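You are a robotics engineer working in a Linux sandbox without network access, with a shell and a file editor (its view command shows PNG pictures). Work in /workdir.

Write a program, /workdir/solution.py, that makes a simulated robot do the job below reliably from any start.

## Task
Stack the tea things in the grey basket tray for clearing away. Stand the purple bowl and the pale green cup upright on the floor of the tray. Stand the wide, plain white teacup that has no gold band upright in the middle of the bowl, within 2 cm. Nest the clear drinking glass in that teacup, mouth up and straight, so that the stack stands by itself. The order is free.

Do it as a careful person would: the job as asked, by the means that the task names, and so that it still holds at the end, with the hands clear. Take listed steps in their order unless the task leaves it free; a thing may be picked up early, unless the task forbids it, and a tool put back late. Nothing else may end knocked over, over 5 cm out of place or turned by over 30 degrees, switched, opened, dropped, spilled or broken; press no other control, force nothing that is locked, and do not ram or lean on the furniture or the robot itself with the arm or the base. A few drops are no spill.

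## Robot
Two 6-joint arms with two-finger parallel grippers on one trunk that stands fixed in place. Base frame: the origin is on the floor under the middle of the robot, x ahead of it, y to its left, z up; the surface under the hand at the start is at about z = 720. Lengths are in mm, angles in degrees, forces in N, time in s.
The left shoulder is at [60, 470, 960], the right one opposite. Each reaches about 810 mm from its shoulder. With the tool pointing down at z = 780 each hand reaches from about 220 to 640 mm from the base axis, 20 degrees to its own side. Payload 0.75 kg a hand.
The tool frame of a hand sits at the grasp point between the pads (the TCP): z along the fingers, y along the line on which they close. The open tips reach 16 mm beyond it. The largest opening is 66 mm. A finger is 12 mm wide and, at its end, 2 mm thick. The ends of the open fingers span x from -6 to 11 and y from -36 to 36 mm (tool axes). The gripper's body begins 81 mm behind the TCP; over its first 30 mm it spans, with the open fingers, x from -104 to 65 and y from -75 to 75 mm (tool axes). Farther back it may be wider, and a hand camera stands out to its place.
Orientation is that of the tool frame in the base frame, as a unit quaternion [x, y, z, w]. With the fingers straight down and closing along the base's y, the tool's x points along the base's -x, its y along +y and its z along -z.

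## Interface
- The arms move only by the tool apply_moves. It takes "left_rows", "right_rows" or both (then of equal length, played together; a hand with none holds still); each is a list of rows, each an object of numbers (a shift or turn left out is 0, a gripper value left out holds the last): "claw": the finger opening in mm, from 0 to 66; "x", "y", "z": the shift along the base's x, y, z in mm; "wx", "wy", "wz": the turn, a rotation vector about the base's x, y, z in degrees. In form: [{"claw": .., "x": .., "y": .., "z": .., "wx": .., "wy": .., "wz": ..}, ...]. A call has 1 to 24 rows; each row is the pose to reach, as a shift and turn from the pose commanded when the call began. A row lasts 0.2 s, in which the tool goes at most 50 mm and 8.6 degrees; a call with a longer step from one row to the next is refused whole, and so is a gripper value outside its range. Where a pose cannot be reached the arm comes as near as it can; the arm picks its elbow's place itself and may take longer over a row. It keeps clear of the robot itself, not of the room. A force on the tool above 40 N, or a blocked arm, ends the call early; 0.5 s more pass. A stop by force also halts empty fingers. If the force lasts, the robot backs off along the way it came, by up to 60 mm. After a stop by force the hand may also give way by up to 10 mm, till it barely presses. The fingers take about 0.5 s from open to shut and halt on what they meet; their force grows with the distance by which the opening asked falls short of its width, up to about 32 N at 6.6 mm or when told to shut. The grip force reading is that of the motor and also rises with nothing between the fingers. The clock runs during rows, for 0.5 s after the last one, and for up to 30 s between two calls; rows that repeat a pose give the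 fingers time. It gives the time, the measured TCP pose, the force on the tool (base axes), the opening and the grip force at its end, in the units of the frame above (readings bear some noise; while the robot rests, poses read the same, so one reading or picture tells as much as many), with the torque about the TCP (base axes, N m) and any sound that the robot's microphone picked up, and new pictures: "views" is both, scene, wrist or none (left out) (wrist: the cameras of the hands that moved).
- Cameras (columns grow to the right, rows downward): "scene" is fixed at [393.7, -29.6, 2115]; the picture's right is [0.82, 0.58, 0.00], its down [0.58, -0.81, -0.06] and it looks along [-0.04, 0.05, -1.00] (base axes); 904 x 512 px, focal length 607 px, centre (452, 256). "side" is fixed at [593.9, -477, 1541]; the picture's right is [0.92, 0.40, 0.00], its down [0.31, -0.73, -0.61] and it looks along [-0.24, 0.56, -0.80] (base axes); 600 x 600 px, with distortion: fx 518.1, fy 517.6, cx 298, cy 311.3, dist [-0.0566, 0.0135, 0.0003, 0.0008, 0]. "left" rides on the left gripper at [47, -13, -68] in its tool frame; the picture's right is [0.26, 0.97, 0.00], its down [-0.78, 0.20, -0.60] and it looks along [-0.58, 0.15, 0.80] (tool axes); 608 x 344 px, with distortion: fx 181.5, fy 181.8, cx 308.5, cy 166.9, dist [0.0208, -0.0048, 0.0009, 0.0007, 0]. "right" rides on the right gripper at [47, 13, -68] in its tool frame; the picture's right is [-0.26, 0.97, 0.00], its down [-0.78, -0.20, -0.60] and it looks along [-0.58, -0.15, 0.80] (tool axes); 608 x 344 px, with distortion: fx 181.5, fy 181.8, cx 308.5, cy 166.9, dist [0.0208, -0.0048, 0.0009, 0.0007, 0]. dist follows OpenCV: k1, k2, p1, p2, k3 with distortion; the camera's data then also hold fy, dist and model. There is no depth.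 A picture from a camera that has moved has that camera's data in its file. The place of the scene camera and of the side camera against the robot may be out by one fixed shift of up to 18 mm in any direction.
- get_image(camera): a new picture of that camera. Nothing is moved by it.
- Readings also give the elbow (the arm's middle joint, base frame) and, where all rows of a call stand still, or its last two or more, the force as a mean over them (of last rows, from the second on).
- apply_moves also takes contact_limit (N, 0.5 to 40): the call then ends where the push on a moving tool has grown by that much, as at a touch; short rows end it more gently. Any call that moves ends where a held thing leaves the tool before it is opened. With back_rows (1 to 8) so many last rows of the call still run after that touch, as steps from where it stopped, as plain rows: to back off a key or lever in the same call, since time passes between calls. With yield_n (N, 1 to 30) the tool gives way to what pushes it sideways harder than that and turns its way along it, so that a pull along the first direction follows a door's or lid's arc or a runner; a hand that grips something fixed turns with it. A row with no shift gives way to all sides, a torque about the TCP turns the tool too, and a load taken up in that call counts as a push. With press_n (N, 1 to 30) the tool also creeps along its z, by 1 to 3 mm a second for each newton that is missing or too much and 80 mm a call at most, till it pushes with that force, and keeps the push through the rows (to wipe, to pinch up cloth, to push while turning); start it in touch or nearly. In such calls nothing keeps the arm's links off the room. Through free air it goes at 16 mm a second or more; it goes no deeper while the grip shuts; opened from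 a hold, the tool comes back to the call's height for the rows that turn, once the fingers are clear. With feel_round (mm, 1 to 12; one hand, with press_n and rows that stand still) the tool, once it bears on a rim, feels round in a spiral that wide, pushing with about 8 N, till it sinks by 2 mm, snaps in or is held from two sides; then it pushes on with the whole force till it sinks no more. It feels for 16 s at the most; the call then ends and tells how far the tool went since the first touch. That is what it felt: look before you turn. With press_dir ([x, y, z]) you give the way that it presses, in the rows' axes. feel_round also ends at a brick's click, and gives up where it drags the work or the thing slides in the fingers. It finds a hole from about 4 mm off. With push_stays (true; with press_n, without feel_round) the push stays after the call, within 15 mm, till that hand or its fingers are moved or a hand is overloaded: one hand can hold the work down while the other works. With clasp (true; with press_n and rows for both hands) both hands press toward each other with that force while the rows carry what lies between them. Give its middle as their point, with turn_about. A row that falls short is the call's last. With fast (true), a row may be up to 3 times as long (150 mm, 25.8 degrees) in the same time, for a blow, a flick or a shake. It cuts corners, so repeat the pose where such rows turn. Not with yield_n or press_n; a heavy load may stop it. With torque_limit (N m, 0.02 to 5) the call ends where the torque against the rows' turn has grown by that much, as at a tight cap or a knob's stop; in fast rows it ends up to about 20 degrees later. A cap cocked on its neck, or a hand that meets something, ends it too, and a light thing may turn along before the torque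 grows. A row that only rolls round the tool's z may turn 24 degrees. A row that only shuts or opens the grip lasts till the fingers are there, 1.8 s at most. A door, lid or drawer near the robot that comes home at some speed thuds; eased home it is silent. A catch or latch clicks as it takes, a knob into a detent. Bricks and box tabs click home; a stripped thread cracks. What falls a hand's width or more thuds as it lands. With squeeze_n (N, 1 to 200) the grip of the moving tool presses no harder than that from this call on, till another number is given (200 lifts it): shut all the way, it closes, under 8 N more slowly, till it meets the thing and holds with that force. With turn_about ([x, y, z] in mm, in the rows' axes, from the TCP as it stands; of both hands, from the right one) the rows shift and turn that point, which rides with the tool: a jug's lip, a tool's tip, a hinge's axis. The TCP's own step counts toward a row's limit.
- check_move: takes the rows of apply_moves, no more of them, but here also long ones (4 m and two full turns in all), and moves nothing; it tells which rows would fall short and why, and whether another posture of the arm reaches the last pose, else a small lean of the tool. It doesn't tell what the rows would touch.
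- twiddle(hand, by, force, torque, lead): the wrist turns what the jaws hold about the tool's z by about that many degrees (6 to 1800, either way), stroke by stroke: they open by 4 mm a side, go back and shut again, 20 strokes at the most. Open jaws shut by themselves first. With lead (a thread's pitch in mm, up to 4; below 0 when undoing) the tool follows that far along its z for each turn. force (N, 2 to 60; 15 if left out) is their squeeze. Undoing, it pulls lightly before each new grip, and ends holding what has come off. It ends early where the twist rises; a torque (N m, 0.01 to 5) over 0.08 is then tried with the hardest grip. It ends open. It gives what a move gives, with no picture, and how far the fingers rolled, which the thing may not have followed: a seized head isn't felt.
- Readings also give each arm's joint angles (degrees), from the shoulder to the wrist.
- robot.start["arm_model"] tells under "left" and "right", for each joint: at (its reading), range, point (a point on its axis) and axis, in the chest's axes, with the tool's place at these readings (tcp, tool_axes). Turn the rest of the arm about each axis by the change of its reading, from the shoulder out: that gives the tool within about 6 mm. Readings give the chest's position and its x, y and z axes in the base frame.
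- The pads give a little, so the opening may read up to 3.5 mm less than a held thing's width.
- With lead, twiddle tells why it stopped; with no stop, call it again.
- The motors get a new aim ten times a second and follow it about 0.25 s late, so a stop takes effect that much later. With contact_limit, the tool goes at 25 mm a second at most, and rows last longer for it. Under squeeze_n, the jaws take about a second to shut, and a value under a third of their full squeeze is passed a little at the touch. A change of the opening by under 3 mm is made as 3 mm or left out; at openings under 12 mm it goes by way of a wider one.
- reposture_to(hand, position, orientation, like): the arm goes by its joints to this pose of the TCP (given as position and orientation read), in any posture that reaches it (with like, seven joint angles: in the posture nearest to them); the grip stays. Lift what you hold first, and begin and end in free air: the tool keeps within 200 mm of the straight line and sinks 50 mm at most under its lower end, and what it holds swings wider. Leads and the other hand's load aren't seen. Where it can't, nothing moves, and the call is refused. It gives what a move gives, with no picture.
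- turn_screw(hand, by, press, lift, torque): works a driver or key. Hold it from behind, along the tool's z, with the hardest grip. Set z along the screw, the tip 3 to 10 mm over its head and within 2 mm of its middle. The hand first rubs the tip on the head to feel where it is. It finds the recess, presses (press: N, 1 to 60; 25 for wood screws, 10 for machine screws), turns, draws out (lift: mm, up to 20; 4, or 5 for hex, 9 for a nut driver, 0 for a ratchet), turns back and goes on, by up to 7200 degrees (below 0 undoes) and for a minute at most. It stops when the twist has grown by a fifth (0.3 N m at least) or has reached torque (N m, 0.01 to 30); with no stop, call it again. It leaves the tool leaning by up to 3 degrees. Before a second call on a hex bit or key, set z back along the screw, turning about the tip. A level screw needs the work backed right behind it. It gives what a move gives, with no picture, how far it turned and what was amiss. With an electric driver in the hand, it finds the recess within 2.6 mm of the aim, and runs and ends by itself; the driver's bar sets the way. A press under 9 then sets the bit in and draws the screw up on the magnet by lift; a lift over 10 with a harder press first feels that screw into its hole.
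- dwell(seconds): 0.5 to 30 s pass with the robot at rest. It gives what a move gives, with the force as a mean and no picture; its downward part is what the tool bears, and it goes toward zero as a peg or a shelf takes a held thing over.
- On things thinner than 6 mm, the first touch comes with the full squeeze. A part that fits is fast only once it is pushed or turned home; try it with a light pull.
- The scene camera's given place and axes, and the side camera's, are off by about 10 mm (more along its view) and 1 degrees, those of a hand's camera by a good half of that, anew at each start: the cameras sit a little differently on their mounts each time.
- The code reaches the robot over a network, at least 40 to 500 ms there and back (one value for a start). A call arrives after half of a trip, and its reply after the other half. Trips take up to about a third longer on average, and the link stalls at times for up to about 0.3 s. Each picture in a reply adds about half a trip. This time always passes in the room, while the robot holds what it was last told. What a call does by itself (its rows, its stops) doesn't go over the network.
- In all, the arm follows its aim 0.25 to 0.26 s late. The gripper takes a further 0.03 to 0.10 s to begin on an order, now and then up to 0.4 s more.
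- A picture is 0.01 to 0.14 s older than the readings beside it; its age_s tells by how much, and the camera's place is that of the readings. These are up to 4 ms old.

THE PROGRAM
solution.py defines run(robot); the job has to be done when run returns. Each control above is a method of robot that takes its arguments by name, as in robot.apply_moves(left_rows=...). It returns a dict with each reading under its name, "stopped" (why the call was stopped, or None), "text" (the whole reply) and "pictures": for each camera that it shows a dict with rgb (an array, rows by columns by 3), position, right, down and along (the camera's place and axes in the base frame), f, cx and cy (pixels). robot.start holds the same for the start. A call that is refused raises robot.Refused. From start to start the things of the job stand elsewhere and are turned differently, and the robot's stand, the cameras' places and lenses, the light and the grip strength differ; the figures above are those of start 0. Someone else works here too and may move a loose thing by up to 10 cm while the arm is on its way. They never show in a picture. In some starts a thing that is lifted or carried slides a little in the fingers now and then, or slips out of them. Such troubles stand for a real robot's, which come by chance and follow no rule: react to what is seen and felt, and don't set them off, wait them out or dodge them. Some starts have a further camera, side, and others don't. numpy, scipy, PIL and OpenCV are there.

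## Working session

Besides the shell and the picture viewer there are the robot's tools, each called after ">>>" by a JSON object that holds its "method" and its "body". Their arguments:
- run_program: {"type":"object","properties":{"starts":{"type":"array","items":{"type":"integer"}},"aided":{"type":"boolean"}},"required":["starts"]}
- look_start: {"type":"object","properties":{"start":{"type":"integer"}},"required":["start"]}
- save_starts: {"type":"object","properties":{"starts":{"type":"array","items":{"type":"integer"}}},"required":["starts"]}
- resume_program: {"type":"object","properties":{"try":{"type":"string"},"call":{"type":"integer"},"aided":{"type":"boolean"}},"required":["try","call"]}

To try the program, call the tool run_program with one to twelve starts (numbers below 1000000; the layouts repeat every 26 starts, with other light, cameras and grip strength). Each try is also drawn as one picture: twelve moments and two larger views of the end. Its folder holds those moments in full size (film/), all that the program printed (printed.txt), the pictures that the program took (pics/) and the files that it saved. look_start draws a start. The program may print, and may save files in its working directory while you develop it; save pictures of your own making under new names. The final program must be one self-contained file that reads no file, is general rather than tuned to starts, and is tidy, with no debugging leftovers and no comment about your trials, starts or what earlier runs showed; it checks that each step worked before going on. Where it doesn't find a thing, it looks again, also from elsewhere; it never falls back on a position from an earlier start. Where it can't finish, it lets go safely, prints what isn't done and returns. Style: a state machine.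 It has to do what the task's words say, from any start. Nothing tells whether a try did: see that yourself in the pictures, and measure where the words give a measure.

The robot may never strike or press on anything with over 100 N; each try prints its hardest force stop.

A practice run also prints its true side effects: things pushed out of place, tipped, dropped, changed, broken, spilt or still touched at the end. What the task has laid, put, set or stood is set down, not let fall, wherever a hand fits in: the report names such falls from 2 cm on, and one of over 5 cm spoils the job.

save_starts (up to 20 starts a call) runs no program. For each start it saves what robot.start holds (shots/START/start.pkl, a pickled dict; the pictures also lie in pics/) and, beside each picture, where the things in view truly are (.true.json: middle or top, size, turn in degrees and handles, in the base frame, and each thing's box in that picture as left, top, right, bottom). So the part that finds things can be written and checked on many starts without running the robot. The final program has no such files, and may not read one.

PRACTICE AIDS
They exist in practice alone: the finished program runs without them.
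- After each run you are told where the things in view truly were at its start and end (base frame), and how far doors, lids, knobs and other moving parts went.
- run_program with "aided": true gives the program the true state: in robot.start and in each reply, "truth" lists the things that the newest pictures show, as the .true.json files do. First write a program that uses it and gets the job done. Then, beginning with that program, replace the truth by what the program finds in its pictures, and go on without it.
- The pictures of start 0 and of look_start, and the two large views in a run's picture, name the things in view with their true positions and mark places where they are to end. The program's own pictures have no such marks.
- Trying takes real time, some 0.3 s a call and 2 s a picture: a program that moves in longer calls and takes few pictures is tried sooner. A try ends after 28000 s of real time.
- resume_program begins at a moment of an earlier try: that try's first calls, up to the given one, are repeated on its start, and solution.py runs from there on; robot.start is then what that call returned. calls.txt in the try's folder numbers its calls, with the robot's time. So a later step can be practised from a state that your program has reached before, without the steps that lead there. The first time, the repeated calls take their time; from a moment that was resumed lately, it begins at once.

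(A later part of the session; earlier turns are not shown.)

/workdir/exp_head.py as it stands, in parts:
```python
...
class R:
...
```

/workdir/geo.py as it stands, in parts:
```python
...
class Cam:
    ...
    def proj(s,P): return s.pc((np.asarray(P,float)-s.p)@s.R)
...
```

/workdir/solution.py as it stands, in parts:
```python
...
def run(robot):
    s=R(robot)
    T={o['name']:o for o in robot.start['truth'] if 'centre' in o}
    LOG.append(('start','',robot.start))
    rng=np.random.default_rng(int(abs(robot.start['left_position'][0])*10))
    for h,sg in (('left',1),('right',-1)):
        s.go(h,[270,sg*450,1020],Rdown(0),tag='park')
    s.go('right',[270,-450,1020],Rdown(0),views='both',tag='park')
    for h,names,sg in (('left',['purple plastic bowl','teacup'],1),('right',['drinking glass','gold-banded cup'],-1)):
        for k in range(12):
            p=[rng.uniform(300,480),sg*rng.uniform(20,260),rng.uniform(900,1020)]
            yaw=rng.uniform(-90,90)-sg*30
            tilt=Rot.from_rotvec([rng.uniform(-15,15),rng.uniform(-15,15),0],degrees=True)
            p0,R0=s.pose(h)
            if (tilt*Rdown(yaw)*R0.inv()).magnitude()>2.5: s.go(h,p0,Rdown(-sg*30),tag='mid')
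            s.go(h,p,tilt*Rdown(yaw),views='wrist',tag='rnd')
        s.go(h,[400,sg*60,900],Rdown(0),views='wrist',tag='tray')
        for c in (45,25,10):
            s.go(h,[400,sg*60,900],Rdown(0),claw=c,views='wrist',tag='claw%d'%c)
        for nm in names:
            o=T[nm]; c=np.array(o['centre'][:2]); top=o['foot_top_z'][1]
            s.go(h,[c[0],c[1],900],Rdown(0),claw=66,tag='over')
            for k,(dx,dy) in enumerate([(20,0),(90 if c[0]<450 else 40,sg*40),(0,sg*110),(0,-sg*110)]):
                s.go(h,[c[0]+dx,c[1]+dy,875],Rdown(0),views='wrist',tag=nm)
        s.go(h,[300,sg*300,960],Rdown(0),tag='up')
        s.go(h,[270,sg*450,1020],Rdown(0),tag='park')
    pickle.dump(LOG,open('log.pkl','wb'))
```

View /workdir/v/a.png

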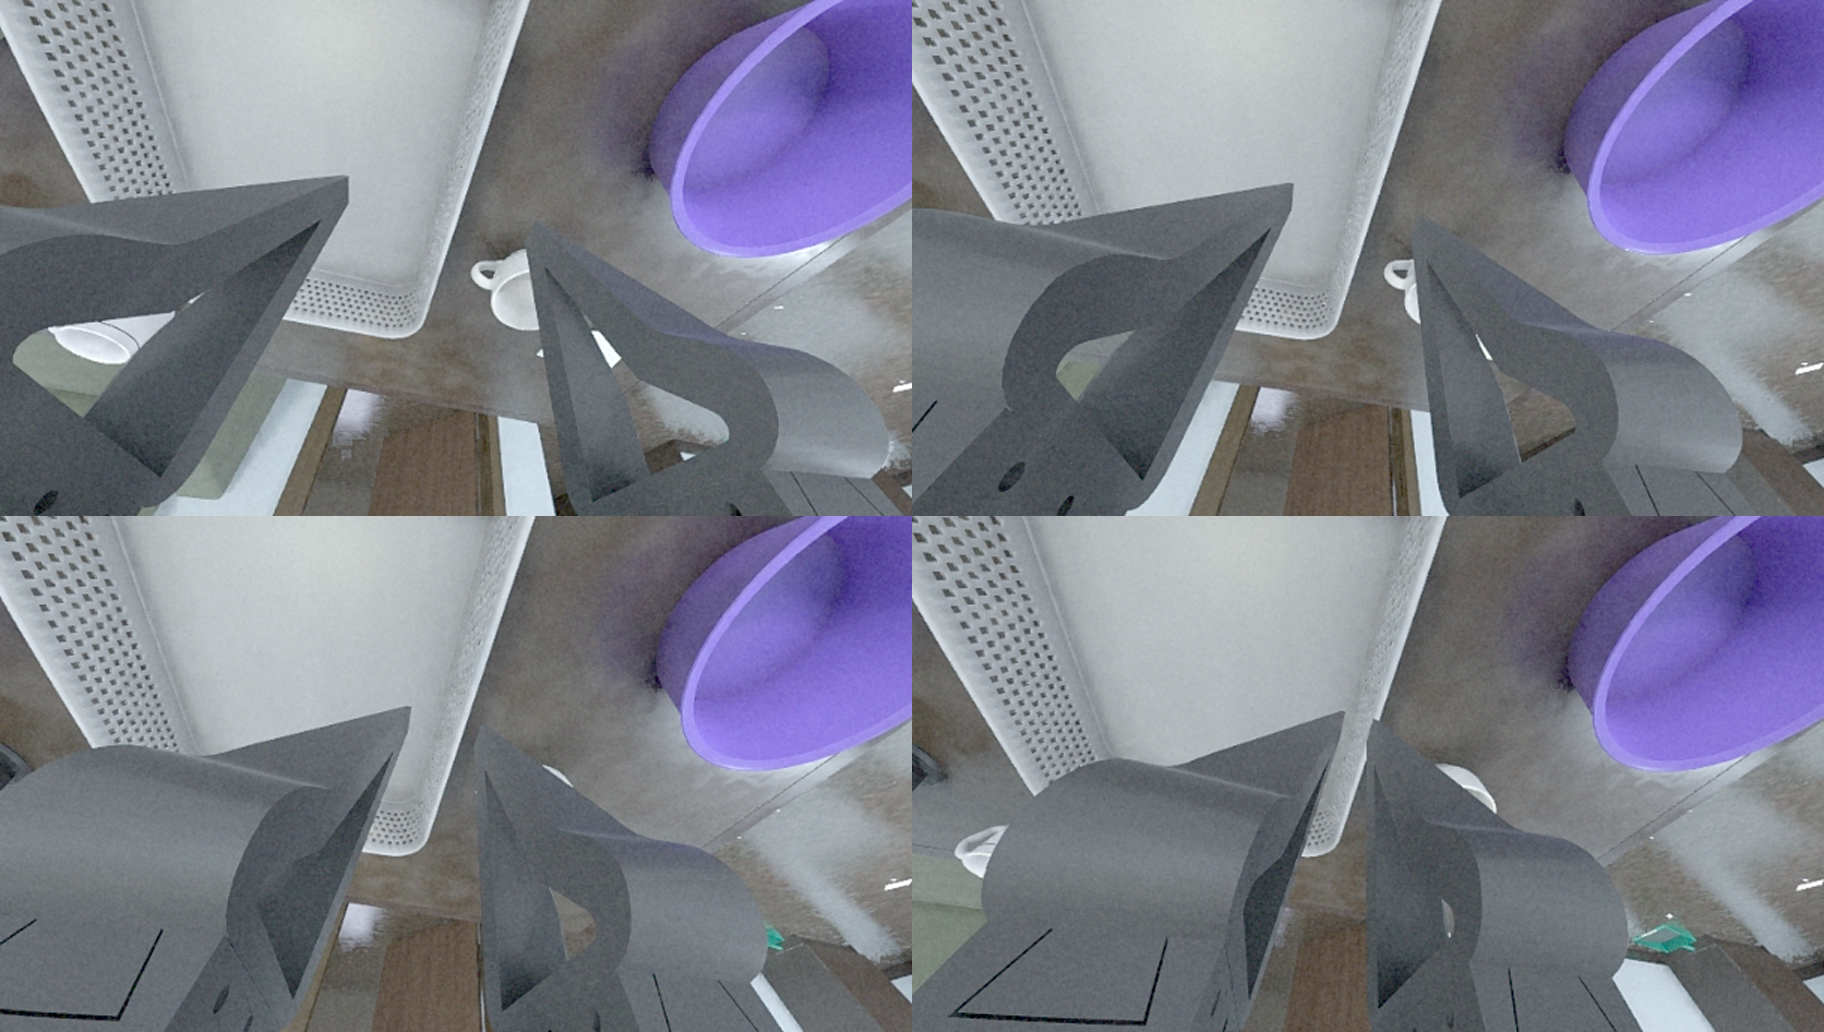

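```bash
cd /workdir; cat > t4.py <<'E'
from fitdev import *; from mont import mont
np.set_printoptions(precision=1,suppress=True,linewidth=200)
L=pickle.load(open('runs/003_start7/log.pkl','rb'))
cams=[]
for tag,h,r in L:
    if h=='left' and (tag.startswith('claw') or tag=='tray'):
        cam=Cam(r['pictures'][h]); R=Rot.from_quat(r[h+'_orientation']).as_matrix(); t=np.array(r[h+'_position'])
        cam.p=(cam.p-t)@R+[3.6,5.73,-2.93]; cam.R=Rot.from_rotvec([-.7,-.3,-.35],degrees=True).as_matrix()@R.T@cam.R
        cams.append((cam,r[h+'_grip_width']/2))
off=[(0,0),(912,0),(0,516),(912,516)]
def tri(name,obs):
    def res(P): return np.concatenate([cams[k][0].proj(np.array([P[0],s*(P[1]+cams[k][1]),P[2]]))-((np.array(u)-off[k]+.5)/1.5-.5) for s,k,u in obs])
    r=least_squares(res,[0,0,0]); print(name,r.x,r.fun)
tri('A',[(-1,0,(348,177)),(-1,1,(1293,184)),(-1,2,(410,708)),(-1,3,(1343,712)),(1,0,(536,221)),(1,1,(1419,216)),(1,2,(479,724))])
tri('B',[(-1,0,(348,203)),(-1,1,(1293,209)),(1,0,(528,240)),(1,1,(1412,236))])
tri('C',[(-1,0,(321,221)),(-1,1,(1271,229)),(-1,2,(392,751)),(1,0,(543,267)),(1,1,(1427,262)),(1,2,(485,771))])
tri('D',[(-1,0,(164,476)),(-1,1,(1146,481)),(-1,2,(293,999)),(1,0,(593,501)),(1,1,(1458,497)),(1,2,(502,1011))])
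tri('inner knuckle start',[(-1,0,(185,245)),(-1,1,(1180,260)),(-1,2,(325,787)),(1,0,(655,325)),(1,1,(1525,322)),(1,2,(560,828))])
tri('knuckle end inner',[(-1,1,(1005,410)),(-1,2,(228,935)),(1,0,(765,465)),(1,1,(1605,458)),(1,2,(620,968)),(1,3,(1478,960))])
tri('knuckle end outer',[(-1,3,(988,920)),(1,0,(880,478)),(1,1,(1730,472)),(1,2,(755,982)),(1,3,(1615,975))])
tri('knuckle top outer',[(-1,2,(120,745)),(-1,3,(1112,758)),(1,0,(800,355)),(1,1,(1660,342)),(1,2,(680,848)),(1,3,(1545,838))])
tri('knuckle mid outer',[(-1,3,(1000,832)),(1,0,(880,425)),(1,1,(1735,415)),(1,2,(758,920)),(1,3,(1620,912))])
tri('inner low',[(-1,0,(160,505)),(-1,1,(1150,508)),(1,0,(570,512)),(1,1,(1440,508))])
E
python3 t4.py
```

```text
A [ 7.7  0.3 16.2] [ 0.2 -0.2 -0.   0.8  0.2 -0.5  0.6  0.3 -1.1  0.1  0.6 -0.4  1.7  0.3]
B [ 2.6 -1.8  9.3] [-0.1 -1.2  0.2  0.2 -0.5  1.   0.  -0. ]
C [ 1.1  2.2 -1.9] [-0.3 -0.2 -0.3  0.1  0.   0.1  0.2  0.2 -0.7 -0.3 -0.2 -0.2]
D [-16.5   6.6 -56.1] [-2.6  0.3 -0.8 -0.9  0.7 -0.5 -1.7  0.2 -0.5  0.3 -2.  -0.6]
inner knuckle start [ 18.7   6.5 -38.3] [-5.2 -1.3 -4.9 -1.2  3.1 -1.4 -1.8  3.  -6.7 -1.1 -4.5 -1.4]
knuckle end inner [ 20.    7.6 -59.7] [ 0.5 -3.1 -2.5 -2.7  0.3  3.3  0.5  2.  -0.1  0.2 -4.9  1.1]
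knuckle end outer [ 20.9  25.4 -59.9] [ 0.4 -2.  -0.7  1.3 -0.   0.8  0.6  0.1  0.1  1. ]
knuckle top outer [ 24.6  26.3 -43.7] [ 5.   0.   2.1  0.6 -4.6 -0.8 -3.8  1.4  8.1  0.9 12.2  2.4]
knuckle mid outer [ 25.1  27.3 -54.7] [ 1.6 -2.5 -1.1  0.1 -2.1  0.8  2.1  1.6  2.5  2. ]
inner low [-26.5   7.7 -57.2] [ 5.9 -3.  -2.4 -3.6  2.2  4.6  2.4  5.3]
```

```bash
cd /workdir; mkdir -p src; cat > src/p1_geometry.py <<'E'
import cv2
import numpy as np
from scipy.ndimage import map_coordinates, maximum_filter
from scipy.spatial.transform import Rotation

RAD = np.pi / 180
UP = np.array([0.0, 0.0, 1.0])
TABLE_Z = 720.0
HANDS = ("left", "right")


# ---------------------------------------------------------------- geometry

def turn(vector):
    """Rotation matrix of a rotation vector in degrees."""
    return cv2.Rodrigues(np.asarray(vector, float) * RAD)[0]


def turn_of(matrix):
    return Rotation.from_matrix(matrix).as_rotvec(degrees=True)


def unit(v):
    return v / (np.linalg.norm(v, axis=-1, keepdims=True) + 1e-12)


def heading(degrees):
    return np.array([np.cos(degrees * RAD), np.sin(degrees * RAD), 0.0])


def wrap(degrees):
    return (degrees + 180.0) % 360.0 - 180.0


class Pose:
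    """A rigid placement: p is its origin, the columns of R are its axes."""

    def __init__(self, p, R=None):
        self.p = np.array(p, float)
        self.R = np.eye(3) if R is None else np.array(R, float)

    @classmethod
    def of(cls, numbers):
        """From x, y, z, lean about x, lean about y and yaw."""
        return cls(numbers[:3], turn([numbers[3], numbers[4], 0]) @ turn(UP * numbers[5]))

    def numbers(self):
        lean = self.lean()
        level = turn(-lean) @ self.R
        return np.r_[self.p, lean[:2], np.arctan2(level[1, 0], level[0, 0]) / RAD]

    def lean(self):
        """The rotation vector that takes the vertical to this pose's z."""
        return unit(np.cross(UP, self.R[:, 2])) * np.arccos(np.clip(self.R[2, 2], -1, 1)) / RAD

    def __matmul__(self, other):
        return Pose(self.p + self.R @ other.p, self.R @ other.R)

    def inverse(self):
        return Pose(-self.R.T @ self.p, self.R.T)

    def out(self, points):
        return points @ self.R.T + self.p

    def into(self, points):
        return (points - self.p) @ self.R

    def shifted(self, shift):
        return Pose(self.p + shift, self.R)

    def at_height(self, z):
        return Pose([self.p[0], self.p[1], z], self.R)


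class Chain:
    """The kinematics of one arm, from the robot's own arm model."""

    def __init__(self, model, chest):
        self.used = [i for i, axis in enumerate(model["axis"]) if np.linalg.norm(axis) > 0.5]
        self.at = np.array(model["at"])[self.used]
        self.range = np.array(model["range"])[self.used]
        self.points = chest.out(np.array(model["point"])[self.used])
        self.axes = unit(np.array(model["axis"])[self.used]) @ chest.R.T
        self.tool = chest @ Pose(model["tcp"], squared(np.array(model["tool_axes"]).T))

    def forward(self, joints):
        """The tool's pose, and its shift and turn for each degree of each joint."""
        R, t, points, axes = np.eye(3), np.zeros(3), [], []
        for point, axis, angle in zip(self.points, self.axes, joints - self.at):
            points.append(R @ point + t)
            axes.append(R @ axis)
            step = turn(axis * angle)
            t, R = t + R @ (point - step @ point), R @ step
        tool = Pose(t, R) @ self.tool
        return tool, np.hstack([np.cross(axes, tool.p - points) * RAD, axes]).T

    def inverse(self, pose):
        """The joints that reach a pose with the elbow up, or None."""
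        joints = self.at.copy()
        for free in (5, 6):
            for _ in range(25):
                tool, jacobian = self.forward(joints)
                error = turn_of(pose.R @ tool.R.T)
                if free == 5:
                    error = np.cross(tool.R[:, 2], pose.R[:, 2]) / RAD
                    jacobian[3:] -= np.outer(tool.R[:, 2], tool.R[:, 2] @ jacobian[3:])
                error = np.r_[pose.p - tool.p, error]
                if np.abs(error).max() < (1.0 if free == 5 else 0.02):
                    break
                step = np.linalg.lstsq(jacobian[:, :free], error, rcond=1e-4)[0]
                joints[:free] += step * min(1.0, 30 / np.abs(step).max())
            else:
                return None
            if free == 5:
                joints[5] += turn_of(pose.R @ tool.R.T) @ self.forward(joints)[1][3:, 5]
        return wrap(joints)


def squared(matrix):
    """The rotation nearest to a matrix of rounded axes."""
    u, _, vt = np.linalg.svd(matrix)
    return u @ vt
E
cat > src/p2_shapes.py <<'E'


# ------------------------------------------------------------------ shapes

class Shape:
    """An open vessel: rings of (radius, height) from the rim down, round a point or a rectangle."""

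    STEPS = 72

    def __init__(self, label, rings, floor, core=(0, 0), handle=0, channel="light", flange=False):
        self.label, self.floor, self.handle = label, floor, handle
        self.channel, self.flange = channel, flange
        self.rings, self.core = np.array(rings, float), np.array(core, float)
        self.radius, self.height = self.rings[0]
        self.points = np.vstack([self.ring(*ring) for ring in self.rings])

    def ring(self, radius, height, steps=STEPS):
        angles = (np.arange(steps) + 0.5) * 2 * np.pi / steps
        spokes = np.c_[np.cos(angles), np.sin(angles)]
        return np.c_[spokes * radius + np.sign(spokes) * self.core, np.full(steps, height)]

    def spread(self, points):
        """How far points in the shape's own frame lie from its axis or core."""
        return np.linalg.norm(np.maximum(np.abs(points[..., :2]) - self.core, 0), axis=-1)

    def radius_at(self, height):
        return np.interp(height, self.rings[::-1, 1], self.rings[::-1, 0])


SHAPES = {
    "tray": Shape("grey tray", [(39, 67.5), (23, 3)], floor=3, core=(97, 137.3)),
    "bowl": Shape("purple bowl", [(88, 78), (62.8, 0)], floor=4, channel="purple", flange=True),
    "teacup": Shape("white teacup", [(44, 61), (41.6, 40), (38.8, 25), (30.4, 12), (22.6, 0)],
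                    floor=7, handle=69),
    "cup": Shape("pale green cup", [(33.7, 69.5), (31.6, 8), (24.6, 0)], floor=5, handle=62),
    "glass": Shape("drinking glass", [(35.5, 107.5), (24, 0)], floor=10, channel="clear"),
}

# Convex parts of one finger: x, distance outward from its pad, z.
FINGER = [
    np.array([(8, 0, 16), (8, 2, 16), (-2, 0, 16), (-2, 2, 16),
              (20, 4, -38), (20, 20, -38), (-20, 4, -38), (-20, 12, -38)], float),
    np.array([(20, 4, -36), (20, 24, -36), (27, 6, -48), (27, 27, -48), (22, 7, -62), (22, 27, -62),
              (-20, 4, -38), (-30, 7, -62), (-30, 27, -62)], float),
]
E
cat > src/p3_vision.py <<'E'


# ------------------------------------------------------------------ vision

class Belief:
    """One Gaussian over named blocks of unknowns: mounts, joint offsets and the things' poses."""

    def __init__(self):
        self.mean, self.cov, self.slot = np.zeros(0), np.zeros((0, 0)), {}

    def __getitem__(self, name):
        return self.mean[self.slot[name]]

    def set(self, name, mean, sigma):
        if name not in self.slot:
            self.slot[name] = slice(len(self.mean), len(self.mean) + len(sigma))
            self.mean = np.pad(self.mean, (0, len(sigma)))
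            self.cov = np.pad(self.cov, (0, len(sigma)))
        slot = self.slot[name]
        self.mean[slot] = mean
        self.cov[slot, :] = self.cov[:, slot] = 0
        self.loosen(name, sigma)

    def loosen(self, name, sigma):
        slot = self.slot[name]
        self.cov[slot, slot] += np.diag(np.square(sigma)) if np.ndim(sigma) == 1 else sigma


class View:
    """One picture and the camera that took it."""

    def __init__(self, name, picture):
        self.name = name
        self.rgb = picture["rgb"].astype(np.float32)
        self.size = np.array(self.rgb.shape[1::-1])
        self.focal = np.array([picture["f"], picture.get("fy", picture["f"])])
        self.centre = np.array([picture["cx"], picture["cy"]])
        self.dist = np.array(picture.get("dist", np.zeros(5)), float)
        axes = np.array([picture["right"], picture["down"], picture["along"]], float).T
        self.given = self.pose = Pose(picture["position"], squared(axes))
        self.hidden = np.zeros(self.rgb.shape[:2], np.uint8)
        smooth = cv2.GaussianBlur(self.rgb, (0, 0), 0.7)
        light, purple = smooth.mean(2), smooth[..., 2] - smooth[..., 1]
        self.channels = {"light": smooth[..., 1], "purple": purple + 0.15 * light, "dark": -light,
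                         "clear": 60 * np.log(light + 20)}

    def place(self, belief):
        """Put the camera where the belief has it; gives its shift and turn for each unknown."""
        error = belief[self.name]
        self.pose = Pose(self.given.p + error[:3], turn(error[3:]) @ self.given.R)
        jacobian = np.zeros((6, len(belief.mean)))
        jacobian[:, belief.slot[self.name]] = np.eye(6)
        return jacobian

    def project(self, points):
        local = self.pose.into(points)
        flat = local[..., :2] / np.maximum(local[..., 2:], 1e-3)
        x, y = flat[..., 0], flat[..., 1]
        k1, k2, p1, p2, _ = self.dist
        r2 = np.minimum(x * x + y * y, 5.0)
        gain = 1 + k1 * r2 + k2 * r2 * r2
        bent = np.stack([x * gain + 2 * p1 * x * y + p2 * (r2 + 2 * x * x),
                         y * gain + 2 * p2 * x * y + p1 * (r2 + 2 * y * y)], -1)
        return np.clip(bent * self.focal + self.centre, -9000, 9000)

    def shows(self, pixels):
        inside = ((pixels > 3) & (pixels < self.size - 4)).all(-1)
        index = np.where(inside[..., None], pixels + 0.5, 0).astype(int)
        return inside & (self.hidden[index[..., 1], index[..., 0]] == 0)

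    def sample(self, image, pixels):
        return map_coordinates(image, [pixels[..., 1], pixels[..., 0]], order=1, mode="nearest")


class HandView(View):
    """A picture from a hand's camera, whose place follows from the arm's joints."""

    def __init__(self, arm, picture):
        super().__init__(arm.name, picture)
        self.arm, self.joints, self.opening = arm, arm.joints(), arm.opening()
        self.mount = arm.chain.forward(self.joints)[0].inverse() @ self.given

    def place(self, belief):
        self.tool, moves = self.arm.true_pose(self.joints)
        error = belief[self.name + " mount"]
        self.pose = self.tool @ Pose(self.mount.p + error[:3], turn(error[3:]) @ self.mount.R)
        lever = np.eye(6)
        lever[:3, 3:] = np.cross(np.eye(3), self.pose.p - self.tool.p).T * RAD
        jacobian = np.zeros((6, len(belief.mean)))
        jacobian[:, belief.slot[self.name + " joints"]] = lever @ moves
        jacobian[:, belief.slot[self.name + " play"]] = lever
        jacobian[:, belief.slot[self.name + " mount"]] = np.kron(np.eye(2), self.tool.R)
        return jacobian

    def finger_points(self, points, side):
        return self.tool.out((points + [0, self.opening / 2, 0]) * [1, side, 1])

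    def hide_fingers(self, margin):
        self.hidden[:] = 0
        for side in (-1, 1):
            for part in FINGER:
                edges = between(part[:, None], part[None], 8).reshape(-1, 3)
                pixels = self.project(self.finger_points(edges, side)).astype(np.int32)
                cv2.fillConvexPoly(self.hidden, cv2.convexHull(pixels), 1)
        self.hidden = cv2.dilate(self.hidden, np.ones((2 * margin + 1,) * 2, np.uint8))


def between(a, b, count):
    share = np.linspace(0, 1, count).reshape((-1,) + (1,) * np.ndim(a))
    return a + share * (b - a)


class Edges:
    """Points on a model's outline as one camera should see them, with their outward normals."""

    SPACING = 4.0

    def __init__(self, view, starts, ends, keep=None):
        counts = np.maximum(1, np.linalg.norm(ends - starts, axis=1).astype(int))
        segment = np.repeat(np.arange(len(counts)), counts)
        share = np.concatenate([(np.arange(n) + 0.5) / n for n in counts])
        along = (ends - starts)[segment]
        points = starts[segment] + along * share[:, None]
        pixels = view.project(points)
        strides = np.minimum(np.linalg.norm(np.diff(pixels, axis=0), axis=1), self.SPACING)
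        chosen = np.r_[True, np.diff(np.r_[0, np.cumsum(strides)] // self.SPACING) > 0]
        chosen &= view.shows(pixels)
        if keep is not None:
            chosen[chosen] = keep(points[chosen])
        self.points, self.pixels = points[chosen], pixels[chosen]
        tangents = unit(view.project(self.points + 0.2 * unit(along[chosen])) - self.pixels)
        self.normals = np.c_[-tangents[:, 1], tangents[:, 0]]
        self.slopes = np.stack([view.project(self.points + 0.1 * step) - self.pixels
                                for step in np.eye(3)], -1) * 10

    def flow(self, centre):
        """Each point's way in the picture for a shift of the model and a turn about a centre."""
        turning = np.cross((self.points - centre)[:, None], self.slopes) * RAD
        return np.concatenate([self.slopes, turning], -1)

    def find(self, view, channel, reach):
        """For each point the best falling edge along its normal: offset in pixels and strength."""
        steps = np.arange(-reach - 1.5, reach + 1.6, 0.5)
        values = view.sample(view.channels[channel],
                             self.pixels[:, None] + self.normals[:, None] * steps[:, None])
        fall, steps = (values[:, :-4] - values[:, 4:]) / 2, steps[2:-2]
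        before, here, after = fall[:, :-2], fall[:, 1:-1], fall[:, 2:]
        peaks = np.where((here >= before) & (here > after), here, 0)
        best = np.argmax(peaks * np.exp(-0.6 * (steps[1:-1] / reach) ** 2), 1)
        rows = np.arange(len(best))
        before, here, after = before[rows, best], here[rows, best], after[rows, best]
        finer = 0.25 * (after - before) / np.maximum(2 * here - before - after, 1e-3)
        return steps[1:-1][best] + np.clip(finer, -0.5, 0.5), peaks[rows, best]


def blocked(eye, points, shape, pose, margin=2.5):
    """Which of the points the wall of another vessel hides from the eye."""
    eye, points = pose.into(eye), pose.into(points)
    low = np.clip(points[:, 2], 0, None)
    heights = between(np.full(len(points), shape.height + margin), low, 6)
    rays = eye + (points - eye) * ((heights - eye[2]) / (points[:, 2] - eye[2]))[..., None]
    gaps = shape.spread(rays) - shape.radius_at(heights)
    return (low < shape.height + margin) & (gaps.min(0) < margin) & (gaps.max(0) > -margin)


def outline(view, shape, pose, others=()):
    """The silhouette of a vessel, without what other vessels hide and without its handle."""
    points = pose.out(shape.points)
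    depth = np.maximum(view.pose.p[2] - points[:, 2:], 1.0)
    plan = 1000 * (points[:, :2] - view.pose.p[:2]) / depth
    first = cv2.convexHull(plan.astype(np.float32), returnPoints=False)[:, 0]
    second = np.roll(first, -1)
    if shape.flange:
        on_one_ring = first // shape.STEPS == second // shape.STEPS
        first, second = first[on_one_ring], second[on_one_ring]

    def keep(candidates):
        seen = np.ones(len(candidates), bool)
        for other in others:
            seen &= ~blocked(view.pose.p, candidates, *other)
        if shape.handle and len(candidates):
            grip = view.project(pose.out(handle_points(shape)))
            gaps = np.linalg.norm(view.project(candidates)[:, None] - grip, axis=-1).min(1)
            seen &= gaps > 6 * view.focal[0] / np.linalg.norm(pose.p - view.pose.p)
        return seen

    return Edges(view, points[first], points[second], keep)


def handle_points(shape):
    angles = np.linspace(-100, 100, 14) * RAD
    reach = shape.handle - shape.radius - 3
    return np.c_[shape.radius + reach * np.cos(angles), 0 * angles,
                 shape.height - 24 + 18 * np.sin(angles)]


class Sighting:
    """What one fit made of one model: its points in view, and the share that lie on an edge."""

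    def __init__(self, offsets, strengths, tolerance):
        self.count = len(offsets)
        self.hits = (np.abs(offsets) < tolerance) & (strengths > 3)
        self.support = self.hits.mean() if self.count else 0.0


def fit(belief, view, models, noise=1.5):
    """Move the belief till the models lie on the picture's edges.

    models() gives, for the belief as it stands, a dict of (edges, channel, flow), flow being each
    point's way in the picture for each unknown. Returns a Sighting for each and the new covariance.
    """
    prior, information = belief.mean.copy(), np.linalg.inv(belief.cov)
    search(belief, view, models, prior, information)
    for reach in (7, 5, 3, 2, 2):
        normal, pull = information.copy(), information @ (prior - belief.mean)
        for edges, channel, flow in models().values():
            offsets, strengths = edges.find(view, channel, reach)
            rows = np.einsum("nk,nkj->nj", edges.normals, flow)
            weights = np.clip(strengths / 6 - 0.3, 0, 1) / (1 + (offsets / (0.3 * reach)) ** 2) / noise ** 2
            normal += rows.T @ (rows * weights[:, None])
            pull += rows.T @ (weights * offsets)
        belief.mean += np.linalg.solve(normal, pull)
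    sightings = {name: Sighting(*edges.find(view, channel, 3), 1.3)
                 for name, (edges, channel, _) in models().items()}
    return sightings, np.linalg.inv(normal)


def search(belief, view, models, prior, information):
    """Draw guesses from the belief, ever closer round the best one, to land near the right edges."""
    random = np.random.default_rng(0)
    root = np.linalg.cholesky(belief.cov)
    scale = 1.2
    while True:
        parts = [(edges, channel, flow @ root) for edges, channel, flow in models().values() if len(flow)]
        if not parts:
            return
        doubt = scale * max(np.median(np.linalg.norm(flow, axis=(1, 2))) for _, _, flow in parts)
        if doubt < 2.5:
            return
        draws = scale * random.standard_normal((1500, len(prior)))
        draws[0] = 0
        blur = float(np.clip(doubt / 5, 1.2, 5))
        flows = np.vstack([flow[::3].reshape(-1, len(prior)) for _, _, flow in parts])
        _, sizes, ways = np.linalg.svd(flows, full_matrices=False)
        ways = ways[sizes > 1e-2 * sizes[0]]
        draws = draws @ ways.T @ ways
        off = belief.mean - prior + draws @ root.T
        score = -0.5 * np.einsum("ki,ki->k", off @ information, off)
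        for edges, channel, flow in parts:
            smooth = cv2.GaussianBlur(view.channels[channel], (0, 0), blur)
            pixels = edges.pixels[::3] + np.einsum("nij,kj->kni", flow[::3], draws, optimize=True)
            step = edges.normals[::3] * blur
            fall = view.sample(smooth, pixels - step) - view.sample(smooth, pixels + step)
            score += np.clip(fall / 25, -0.3, 1).sum(1)
        belief.mean += root @ draws[np.argmax(score)]
        scale *= 0.55
E
cat > src/p4_arm.py <<'E'


# -------------------------------------------------------------------- arms

class Arm:
    """One arm. Its poses are true ones: the readings corrected by what the pictures have shown."""

    def __init__(self, world, name):
        self.world, self.belief, self.name = world, world.belief, name
        start = world.reply
        chest = Pose(start["chest position"], squared(np.array(start["chest axes"]).T))
        self.chain = Chain(start["arm_model"][name], chest)
        self.belief.set(name + " joints", 0, [1.2, 0.8, 1, 3, 2.5, 3])
        self.belief.set(name + " mount", 0, [5, 5, 4, 0.5, 0.5, 0.3])
        self.forget_play()

    def forget_play(self):
        self.belief.set(self.name + " play", 0, [1, 1, 1, 0.2, 0.2, 0.2])

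    def joints(self):
        return np.array(self.world.reply[self.name + "_joint angles"])[self.chain.used]

    def opening(self):
        return self.world.reply[self.name + "_grip_width"]

    def force(self):
        return np.array(self.world.reply[self.name + "_wrist_force"])

    def true_pose(self, joints):
        tool, moves = self.chain.forward(joints + self.belief[self.name + " joints"])
        play = self.belief[self.name + " play"]
        return Pose(tool.p + play[:3], turn(play[3:]) @ tool.R), moves

    def pose(self):
        return self.true_pose(self.joints())[0]

    def joints_for(self, pose):
        """The readings at which the tool is truly at the pose, or None."""
        play = self.belief[self.name + " play"]
        joints = self.chain.inverse(Pose(pose.p - play[:3], turn(-play[3:]) @ pose.R))
        return None if joints is None else joints - self.belief[self.name + " joints"]

    def rows_to(self, pose, speed):
        """Rows of a straight, eased move; the hand spins the way that its last joint allows."""
        now, goal = self.joints(), self.joints_for(pose)
        if goal is None:
            raise Trouble("a pose is out of the %s arm's reach" % self.name)
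        here, moves = self.chain.forward(now)
        there = self.chain.forward(goal)[0]
        change = Pose(there.p - here.p, there.R @ here.R.T).numbers()
        spin = (goal - now)[[0, 5]] @ moves[5, [0, 5]]
        change[5] = spin + wrap(change[5] - spin)
        count = max(np.linalg.norm(change[:3]) / speed, np.linalg.norm(change[3:]) / min(6, speed / 3))
        count = int(np.ceil(1.3 * count)) + 1
        share = np.arange(1, count + 1) / count
        share -= 0.25 * np.sin(2 * np.pi * share) / (2 * np.pi)
        return [Pose.of(change * part) for part in share]

    def play(self, steps, claw=None, **options):
        """Run steps (shifts and turns from the present command), in as many calls as it takes."""
        done = Pose(np.zeros(3))
        for first in range(0, len(steps), 20):
            rows = []
            for step in steps[first:first + 20]:
                values = np.r_[step.p - done.p, turn_of(step.R @ done.R.T)]
                rows.append(dict(zip(("x", "y", "z", "wx", "wy", "wz"), map(float, values))))
                if claw is not None:
                    rows[-1]["claw"] = float(claw)
            done = step
            self.world.reply = self.world.robot.apply_moves(**{self.name + "_rows": rows}, **options)
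            if self.world.reply["stopped"]:
                return self.world.reply["stopped"]
        return None

    def move(self, pose, speed=35, claw=None, **options):
        steps = self.rows_to(pose, speed)
        return self.play(steps + steps[-1:], claw, **options)

    def settle(self, pose, speed=35, claw=None, within=1.5, tries=3):
        """Move, then take up what the soft joints have left undone."""
        for _ in range(tries):
            stopped = self.move(pose, speed, claw)
            now = self.pose()
            if stopped or (np.linalg.norm(now.p - pose.p) < within
                           and np.linalg.norm(turn_of(now.R @ pose.R.T)) < within):
                break
        return stopped

    def grip(self, claw, **options):
        return self.play([Pose(np.zeros(3))] * 3, claw, **options)


class Trouble(Exception):
    """A step has not worked."""
E
cat > src/p5_world.py <<'E'


# ------------------------------------------------------------------- world

STANDING = np.array([0.3, 0.3, 0.3, 0.1, 0.1, 0.3])


class World:
    """Where the cameras, the hands and the things are, kept up to date from pictures."""

    def __init__(self, robot):
        self.robot, self.reply, self.belief = robot, robot.start, Belief()
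        self.fixed = [name for name in ("scene", "side") if name in robot.start["pictures"]]
        for name in self.fixed:
            self.belief.set(name, 0, [10, 10, 14, 0.8, 0.8, 0.8])
        for name in SHAPES:
            self.belief.set(name, 0, STANDING)
        self.arms = {name: Arm(self, name) for name in HANDS}
        self.known = set()

    def pose(self, name):
        return Pose.of(self.belief[name])

    def put(self, name, pose, sigma):
        self.belief.set(name, pose.numbers(), np.maximum(STANDING, sigma))
        self.known.add(name)

    def view(self, camera):
        picture = self.robot.get_image(camera=camera)["pictures"][camera]
        if camera in self.arms:
            self.arms[camera].forget_play()
            view = HandView(self.arms[camera], picture)
            view.place(self.belief)
            view.hide_fingers(5)
        else:
            view = View(camera, picture)
            view.place(self.belief)
        return view

    def models(self, view, names, camera_free=True):
        def build():
            camera, parts = view.place(self.belief), {}
            for name in names:
                shape, pose = SHAPES[name], self.pose(name)
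                others = [(SHAPES[other], self.pose(other)) for other in self.known - {name}]
                edges = outline(view, shape, pose, others)
                flow = -edges.flow(view.pose.p) @ camera * camera_free
                flow[..., self.belief.slot[name]] = edges.flow(pose.p) * [1, 1, 1, 1, 1, shape.core.any()]
                parts[name] = edges, shape.channel, flow
            return parts
        return build

    def refine(self, view, names, camera_free=True):
        sightings, self.belief.cov = fit(self.belief, view, self.models(view, names, camera_free))
        view.place(self.belief)
        return sightings
E
cat > mk.py <<'E'
import sys,glob
src=''.join(open(f).read() for f in sorted(glob.glob('/workdir/src/p*.py')))
extra=''.join(open(f).read() for f in sys.argv[1:])
open('/workdir/lib.py','w').write(src)
open('/workdir/solution.py','w').write(src+extra)
E
cat > devtools.py <<'E'

# ---- dev
import pickle, time
np.set_printoptions(precision=1, suppress=True, linewidth=200)
class Rec:
    def __init__(s, robot):
        s.r=robot; s.start=robot.start; s.Refused=robot.Refused; s.log=[('start',{},robot.start)]; s.truth={}; s.note(robot.start)
    def note(s,r):
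        for o in r.get('truth') or []:
            k={'purple plastic bowl':'bowl','teacup':'teacup','gold-banded cup':'cup','drinking glass':'glass','grey basket tray':'tray'}.get(o['name'])
            if k and 'centre' in o and not (k=='cup' and o['centre'][0]>680): s.truth[k]=o
    def __getattr__(s,name):
        f=getattr(s.r,name)
        def call(**kw):
            r=f(**kw); s.log.append((name,kw,r)); s.note(r); return r
        return call
    def tpose(s,k):
        o=s.truth[k]; off={'teacup':12.5,'cup':14.5}.get(k,0)
        return Pose(np.r_[o['centre'][:2],o['foot_top_z'][0]]-off*heading(o['yaw']),turn(UP*o['yaw']))
    def tstr(s,k):
        o=s.truth[k]; return '%s c%s tilt %s z%s yaw %s'%(k,o['centre'],o['tilt'],o['foot_top_z'],o['yaw'])
    def mark(s,tag,**kw): s.log.append(('mark',kw,tag))
    def save(s): pickle.dump(s.log,open('log.pkl','wb'))
E
cat > e1.py <<'E'
DOWN=np.diag([-1.,1,-1])
def pinch(pose,shape,az,flip,r,depth,lean):
    o=heading(az); R=turn(np.cross(UP,o)*lean)@turn(UP*(az-90*flip))@DOWN
    return Pose(pose.p+o*r+UP*(shape.height-depth),R)
def run(robot):
    robot=Rec(robot); w=World(robot)
    try: body(robot,w)
    finally: robot.save()
def body(robot,w):
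    for k in SHAPES: w.put(k,robot.tpose(k),0)
    def look(a,tag,names=('tray','bowl','teacup','cup')):
        robot.mark(tag); v=w.view(a.name); s=w.refine(v,names)
        robot.mark('belief',mean=w.belief.mean.copy(),slot=w.belief.slot)
        return {k:(x.count,round(float(x.support),2)) for k,x in s.items()}
    print(robot.check_move(left_rows=[dict(zip('xyz',map(float,np.array([250,450,900])-robot.start['left_position'])))])['text'][:600])
    for h,sg in (('right',-1),('left',1)): w.arms[h].move(Pose([270,sg*450,1040],DOWN))
    for h,sg in (('right',-1),('left',1)):
        a=w.arms[h]; t=w.pose('tray').p
        for dx,dy,z,yaw,pitch,c in ((-10,60,960,0,0,66),(-40,40,900,0,25,45),(-40,60,900,-sg*50,25,25),(-60,20,880,sg*30,30,8)):
            a.move(Pose([t[0]+dx,t[1]+sg*dy,z],turn(UP*yaw)@turn([0,pitch,0])@DOWN),claw=c)
            print(h,look(a,'cal'),w.belief[h+' joints'],w.belief[h+' mount'])
        for k,az,flip,r,depth,lean,claw in ({'left':[('bowl',-30,-1,82,12,15,40),('teacup',90,1,41,5,5,30)],'right':[('glass',-110,-1,34,8,5,30),('cup',0,-1,31,5,0,28)]}[h]):
            names=[n for n in ('tray','bowl','teacup','cup')]
            g=pinch(w.pose(k),SHAPES[k],az,flip,r,depth,lean)
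            a.move(a.pose().at_height(920)); a.move(g.at_height(920),claw=claw); print(k,look(a,'over '+k))
            for o in SHAPES:
                if np.linalg.norm(robot.tpose(o).p-w.pose(o).p)>4: print('MOVED',o); w.put(o,robot.tpose(o),0)
            g=pinch(w.pose(k),SHAPES[k],az,flip,r,depth,lean)
            a.settle(g.shifted(-g.R[:,2]*45)); print(k,look(a,'hover '+k))
            if np.linalg.norm(robot.tpose(k).p-w.pose(k).p)>4:
                print('MOVED',k); w.put(k,robot.tpose(k),0); g=pinch(w.pose(k),SHAPES[k],az,flip,r,depth,lean); a.settle(g.shifted(-g.R[:,2]*45))
            a.settle(g,speed=15,tries=2); print(' at',a.pose().p-g.p,look(a,'at '+k),a.pose().p-g.p,robot.tstr(k))
            a.grip(0); names=[n for n in names if n!=k]; look(a,'shut '+k,names)
            print(' shut',a.opening(),w.reply[h+'_grasp_force'],a.force(),robot.tstr(k))
            st=a.move(g.shifted(UP*30),speed=10); look(a,'lift '+k,names); print(' lift',st,a.opening(),a.pose().p-g.p,a.force(),robot.tstr(k))
            st=a.move(g.shifted(UP*100),speed=20); look(a,'high '+k,names); print(' high',st,a.opening(),a.pose().p-g.p,a.force(),robot.tstr(k))
            robot.get_image(camera='scene')
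            for dz in (30,10,5,0,-4,-8):
                st=a.move(g.shifted(UP*dz),speed=15); print(' down',dz,st,a.pose().p-g.p,a.force())
            look(a,'down '+k,names); print(robot.tstr(k))
            a.grip(claw); a.move(g.shifted(-g.R[:,2]*60),speed=15); look(a,'left '+k,names); print(' released',robot.tstr(k))
            w.put(k,robot.tpose(k),0)
        a.move(a.pose().at_height(950)); a.move(Pose([270,sg*450,1040],DOWN))
E
python3 mk.py devtools.py e1.py; python3 - <<'E'
import pickle,time
from lib import *
d=pickle.load(open('shots/0/start.pkl','rb'))
class R: start=d
w=World(R)
a=w.arms['left']; print(a.pose().p,d['left_position'])
DOWN=np.diag([-1.,1,-1])
t=time.time()
for yaw in (0,60,110,130,170,-170,-90):
    P=Pose([400,50,800],turn(UP*yaw)@turn([10,5,0])@DOWN); q=a.joints_for(P); print(q.round(1),a.chain.forward(q)[0].p.round(2),len(a.rows_to(P,35)),a.rows_to(P,35)[3].numbers().round(1))
print(time.time()-t, a.joints_for(Pose([600,-100,800],DOWN)))
E
```

```text
[ 261.63907797  125.70326598 1084.47926003] [261.2, 125.3, 1084.7]
[51.8 58.4 45.1 -2.2 87.4 52.1] [400.  50. 800.] 14 [ 34.2 -18.7 -70.2   2.3   1.1   0. ]
[ 48.1  55.1  51.7   8.   81.3 106.3] [400.  50. 800.] 15 [ 31.4 -17.2 -64.6   0.2   2.4  13.6]
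[ 46.9  47.8  66.   12.3  65.9 151.9] [400.  50. 800.] 25 [ 17.5  -9.6 -36.   -1.    0.9  13.9]
[ 47.2  45.2  71.2  11.9  59.6 171.5] [400.  50. 800.] 30 [ 14.4  -7.9 -29.5  -1.    0.4  13.5]
[  49.3   41.7   77.9    5.9   50.3 -144.1] [400.  50. 800.] 43 [  9.8  -5.4 -20.2  -0.7  -0.2 -13.5]
[  50.8   41.2   79.     0.6   48.7 -119.6] [400.  50. 800.] 38 [ 11.2  -6.1 -23.   -0.7  -0.5 -13.7]
[ 55.1  47.2  67.3 -12.3  64.4 -29.7] [400.  50. 800.] 21 [ 21.2 -11.6 -43.6   0.7  -1.5 -13.8]
0.0441892147064209 None
```

>>> {"method": "run_program", "body": {"starts": [1], "aided": true}}

```text
start 1: the program crashed; ended at 11 s after 5 calls; force stops 0; side effects: none; picture: runs/004_start1/film.png
truly, at the start (base frame, mm): purple plastic bowl middle [329.0, 299.0, 760.0], turned 62.0 degrees; grey basket tray top [440.0, 0.0, 723.0], turned -90.0 degrees; gold-banded cup middle [435.0, -254.0, 755.0], turned -90.0 degrees; teacup middle [520.0, 228.0, 751.0], turned -90.0 degrees; purple tub top [329.0, 299.0, 724.0], turned 62.0 degrees; drinking glass middle [320.0, -240.0, 774.0], turned -90.0 degrees; teacup top [520.0, 240.0, 727.0], turned -90.0 degrees; grey basket tray middle [440.0, 0.0, 754.0], turned -90.0 degrees; small paper scrap middle [654.0, -23.0, 721.0], its own corners [[649.0, -12.0, 721.0], [649.0, -34.0, 721.0], [659.0, -34.0, 721.0], [659.0, -12.0, 720.0]], 100% lying open; pink tea box lid middle [520.0, -405.0, 765.0], turned 25.0 degrees; pink tea box middle [520.0, -405.0, 743.0], turned 25.0 degrees
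truly, at the end (base frame, mm): purple plastic bowl middle [329.0, 299.0, 760.0], turned 62.0 degrees; grey basket tray top [440.0, 0.0, 723.0], turned -90.0 degrees; gold-banded cup middle [435.0, -254.0, 755.0], turned -90.0 degrees; teacup middle [520.0, 228.0, 751.0], turned -90.0 degrees; purple tub top [329.0, 299.0, 724.0], turned 62.0 degrees; drinking glass middle [320.0, -240.0, 774.0], turned -90.0 degrees; teacup top [520.0, 240.0, 727.0], turned -90.0 degrees; grey basket tray middle [440.0, 0.0, 754.0], turned -90.0 degrees; small paper scrap middle [654.0, -23.0, 721.0], its own corners [[649.0, -12.0, 721.0], [649.0, -34.0, 721.0], [659.0, -34.0, 721.0], [659.0, -12.0, 720.0]], 100% lying open; pink tea box lid middle [520.0, -405.0, 765.0], turned 25.0 degrees; gold-banded cup middle [750.0, -214.0, 755.0], turned -90.0 degrees; pink tea box middle [520.0, -405.0, 743.0], turned 25.0 degrees; black napkin holder middle [675.0, -335.0, 757.0], turned -140.0 degrees
truly, parts that move: bag clip catch turns from 0 (shut) to 35 (open) degrees: -0 at the start, -0 to -0 on the way, -0 at the end; bag clip arm turns from 0 (shut) to 70 (open) degrees: 0 at the start, 0 to 0 on the way, 0 at the end
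every row is in reach
right {'tray': (107, 1.0), 'bowl': (0, 0.0), 'teacup': (61, 0.89), 'cup': (47, 0.96)} [-0.1  0.1  0.  -0.3  0.4 -1.2] [-1.8  1.  -0.2  0.   0.  -0. ]
Traceback (most recent call last):
  File "solution.py", line 603, in run
    try: body(robot,w)
         ~~~~^^^^^^^^^
  File "solution.py", line 616, in body
    a.move(Pose([t[0]+dx,t[1]+sg*dy,z],turn(UP*yaw)@turn([0,pitch,0])@DOWN),claw=c)
    ~~~~~~^^^^^^^^^^^^^^^^^^^^^^^^^^^^^^^^^^^^^^^^^^^^^^^^^^^^^^^^^^^^^^^^^^^^^^^^^
  File "solution.py", line 499, in move
    steps = self.rows_to(pose, speed)
  File "solution.py", line 470, in rows_to
    raise Trouble("a pose is out of the %s arm's reach" % self.name)
<run_path>.Trouble: a pose is out of the right arm's reach
```

```bash
cd /workdir; python3 - <<'E'
s=open('e1.py').read()
s=s.replace("((-10,60,960,0,0,66),(-40,40,900,0,25,45),(-40,60,900,-sg*50,25,25),(-60,20,880,sg*30,30,8))","((-10,60,960,0,0,66),(-50,50,900,sg*45,25,45),(-60,40,880,sg*70,30,25),(-60,40,880,sg*70,30,8))")
s=s.replace("    print(robot.check_move","    0 and print(robot.check_move")
open('e1.py','w').write(s)
E
python3 mk.py devtools.py e1.py
```

```text
(no output)
```

>>> {"method": "run_program", "body": {"starts": [1], "aided": true}}

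```text
start 1: the program ran to its end; ended at 179 s after 131 calls; force stops 0; side effects: none; picture: runs/005_start1/film.png
truly, at the start (base frame, mm): purple plastic bowl middle [329.0, 299.0, 760.0], turned 62.0 degrees; grey basket tray top [440.0, 0.0, 723.0], turned -90.0 degrees; gold-banded cup middle [435.0, -254.0, 755.0], turned -90.0 degrees; teacup middle [520.0, 228.0, 751.0], turned -90.0 degrees; purple tub top [329.0, 299.0, 724.0], turned 62.0 degrees; drinking glass middle [320.0, -240.0, 774.0], turned -90.0 degrees; teacup top [520.0, 240.0, 727.0], turned -90.0 degrees; grey basket tray middle [440.0, 0.0, 754.0], turned -90.0 degrees; small paper scrap middle [654.0, -23.0, 721.0], its own corners [[649.0, -12.0, 721.0], [649.0, -34.0, 721.0], [659.0, -34.0, 721.0], [659.0, -12.0, 720.0]], 100% lying open; pink tea box lid middle [520.0, -405.0, 765.0], turned 25.0 degrees; pink tea box middle [520.0, -405.0, 743.0], turned 25.0 degrees
truly, at the end (base frame, mm): purple plastic bowl middle [332.0, 299.0, 760.0], turned 60.0 degrees; grey basket tray top [440.0, 0.0, 723.0], turned -90.0 degrees; gold-banded cup middle [439.0, -255.0, 755.0], turned -87.0 degrees; teacup middle [457.0, 248.0, 751.0], turned -101.0 degrees; purple tub top [332.0, 299.0, 724.0], turned 60.0 degrees; drinking glass middle [318.0, -239.0, 774.0], turned -83.0 degrees; teacup top [459.0, 260.0, 727.0], turned -101.0 degrees; left zip lip middle [231.0, -595.0, 723.0], turned -86.0 degrees; pink tea box lid middle [520.0, -405.0, 765.0], turned 25.0 degrees; clear zip bag middle [298.0, -650.0, 727.0]; middle zip lip middle [235.0, -655.0, 723.0], turned -86.0 degrees; pink tea box middle [520.0, -405.0, 743.0], turned 25.0 degrees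; pink sugar box lid middle [565.0, -500.0, 765.0], turned 28.0 degrees; bag clip catch middle [505.0, -572.0, 725.0], turned to -0.0 degrees (shut 0.0, open 35.0); bag clip arm middle [482.0, -613.0, 725.0], turned to 0.0 degrees (shut 0.0, open 70.0); right zip lip middle [239.0, -714.0, 723.0], turned -86.0 degrees
truly, parts that move: bag clip catch turns from 0 (shut) to 35 (open) degrees: -0 at the start, -0 to -0 on the way, -0 at the end; bag clip arm turns from 0 (shut) to 70 (open) degrees: 0 at the start, 0 to 0 on the way, 0 at the end
.6 -2.2 -1.5 -0.   0.1  0. ]
left {'tray': (79, 1.0), 'bowl': (10, 1.0), 'teacup': (4, 1.0), 'cup': (0, 0.0)} [-0.3 -0.  -0.   0.3  0.7 -1.2] [ 0.3 -2.4 -2.  -0.   0.2  0. ]
left {'tray': (89, 1.0), 'bowl': (5, 1.0), 'teacup': (0, 0.0), 'cup': (0, 0.0)} [-0.3 -0.  -0.1  0.3  0.7 -1.2] [ 0.7 -2.4 -2.   0.   0.1  0. ]
bowl {'tray': (0, 0.0), 'bowl': (103, 1.0), 'teacup': (57, 1.0), 'cup': (0, 0.0)}
bowl {'tray': (0, 0.0), 'bowl': (103, 1.0), 'teacup': (65, 0.92), 'cup': (0, 0.0)}
 at [ 0.2 -0.5  0. ] {'tray': (0, 0.0), 'bowl': (85, 1.0), 'teacup': (38, 0.92), 'cup': (0, 0.0)} [ 0.6  0.1 -0.2] bowl c[329.0, 299.0, 760.0] tilt 0 z[720.0, 801.0] yaw 62.0
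 shut 3.4 32.8 [ 5.6 -4.2 10. ] bowl c[333.0, 298.0, 760.0] tilt 0 z[720.0, 801.0] yaw 61.0
 lift None 2.7 [-7.9  4.6 10.1] [ -1.    0.4 -10. ] bowl c[327.0, 304.0, 770.0] tilt 1 z[728.0, 812.0] yaw 60.0
 high None 2.7 [ 4.1 -2.  98.8] [ -0.8  -0.8 -10.8] bowl c[340.0, 296.0, 855.0] tilt 3 z[809.0, 901.0] yaw 60.0
 down 30 None [ 5.  -2.8 51.1] [ 2.4 -1.4  5.9]
 down 10 None [-0.8 -0.   9.7] [ 3.4 -1.5  5.2]
 down 5 None [-2.5  1.   4.8] [-6.9  4.6  7.9]
 down 0 None [0.1 0.2 0.8] [-2.5  1.3  8.9]
 down -4 None [ 2.  -0.5 -1. ] [ 4.8 -2.8 14.5]
 down -8 None [ 3.2 -1.2 -1.5] [ 5.5 -2.5 23.7]
bowl c[337.0, 298.0, 761.0] tilt 1 z[719.0, 802.0] yaw 60.0
 released bowl c[337.0, 298.0, 760.0] tilt 0 z[720.0, 801.0] yaw 60.0
teacup {'tray': (85, 0.94), 'bowl': (0, 0.0), 'teacup': (58, 1.0), 'cup': (0, 0.0)}
teacup {'tray': (55, 0.78), 'bowl': (0, 0.0), 'teacup': (85, 0.04), 'cup': (0, 0.0)}
MOVED teacup
 at [-3.6  1.6 -3.6] {'tray': (39, 0.9), 'bowl': (87, 1.0), 'teacup': (72, 0.99), 'cup': (0, 0.0)} [-3.6  2.6 -3.9] teacup c[465.0, 243.0, 751.0] tilt 0 z[720.0, 782.0] yaw -91.0
 shut 2.7 32.9 [-9.3  3.   5.1] teacup c[457.0, 246.0, 751.0] tilt 1 z[719.0, 783.0] yaw -101.0
 lift None 2.7 [-6.4  3.1  8.9] [ -0.3   0.3 -11.7] teacup c[451.0, 249.0, 761.0] tilt 3 z[727.0, 796.0] yaw -101.0
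 high None 2.7 [ 7.  -2.9 96. ] [ -0.1   0.2 -12. ] teacup c[463.0, 243.0, 851.0] tilt 2 z[817.0, 884.0] yaw -101.0
 down 30 None [ 4.8 -2.8 53.6] [ 2.5 -2.1  5.3]
 down 10 None [-0.2  0.2 10.1] [ 2.1 -1.6  4.5]
 down 5 None [ 0.4 -0.1  5.6] [ 1.8 -1.4  4.7]
 down 0 None [-0.   0.1 -0.8] [ 3.4 -1.8  4.9]
 down -4 None [-0.1  0.7 -3.9] [-0.5  0.6  6. ]
 down -8 None [ 0.4  1.1 -4.7] [-9.5  5.3 10.8]
teacup c[456.0, 248.0, 751.0] tilt 1 z[719.0, 784.0] yaw -101.0
 released teacup c[457.0, 248.0, 751.0] tilt 0 z[720.0, 782.0] yaw -101.0
```

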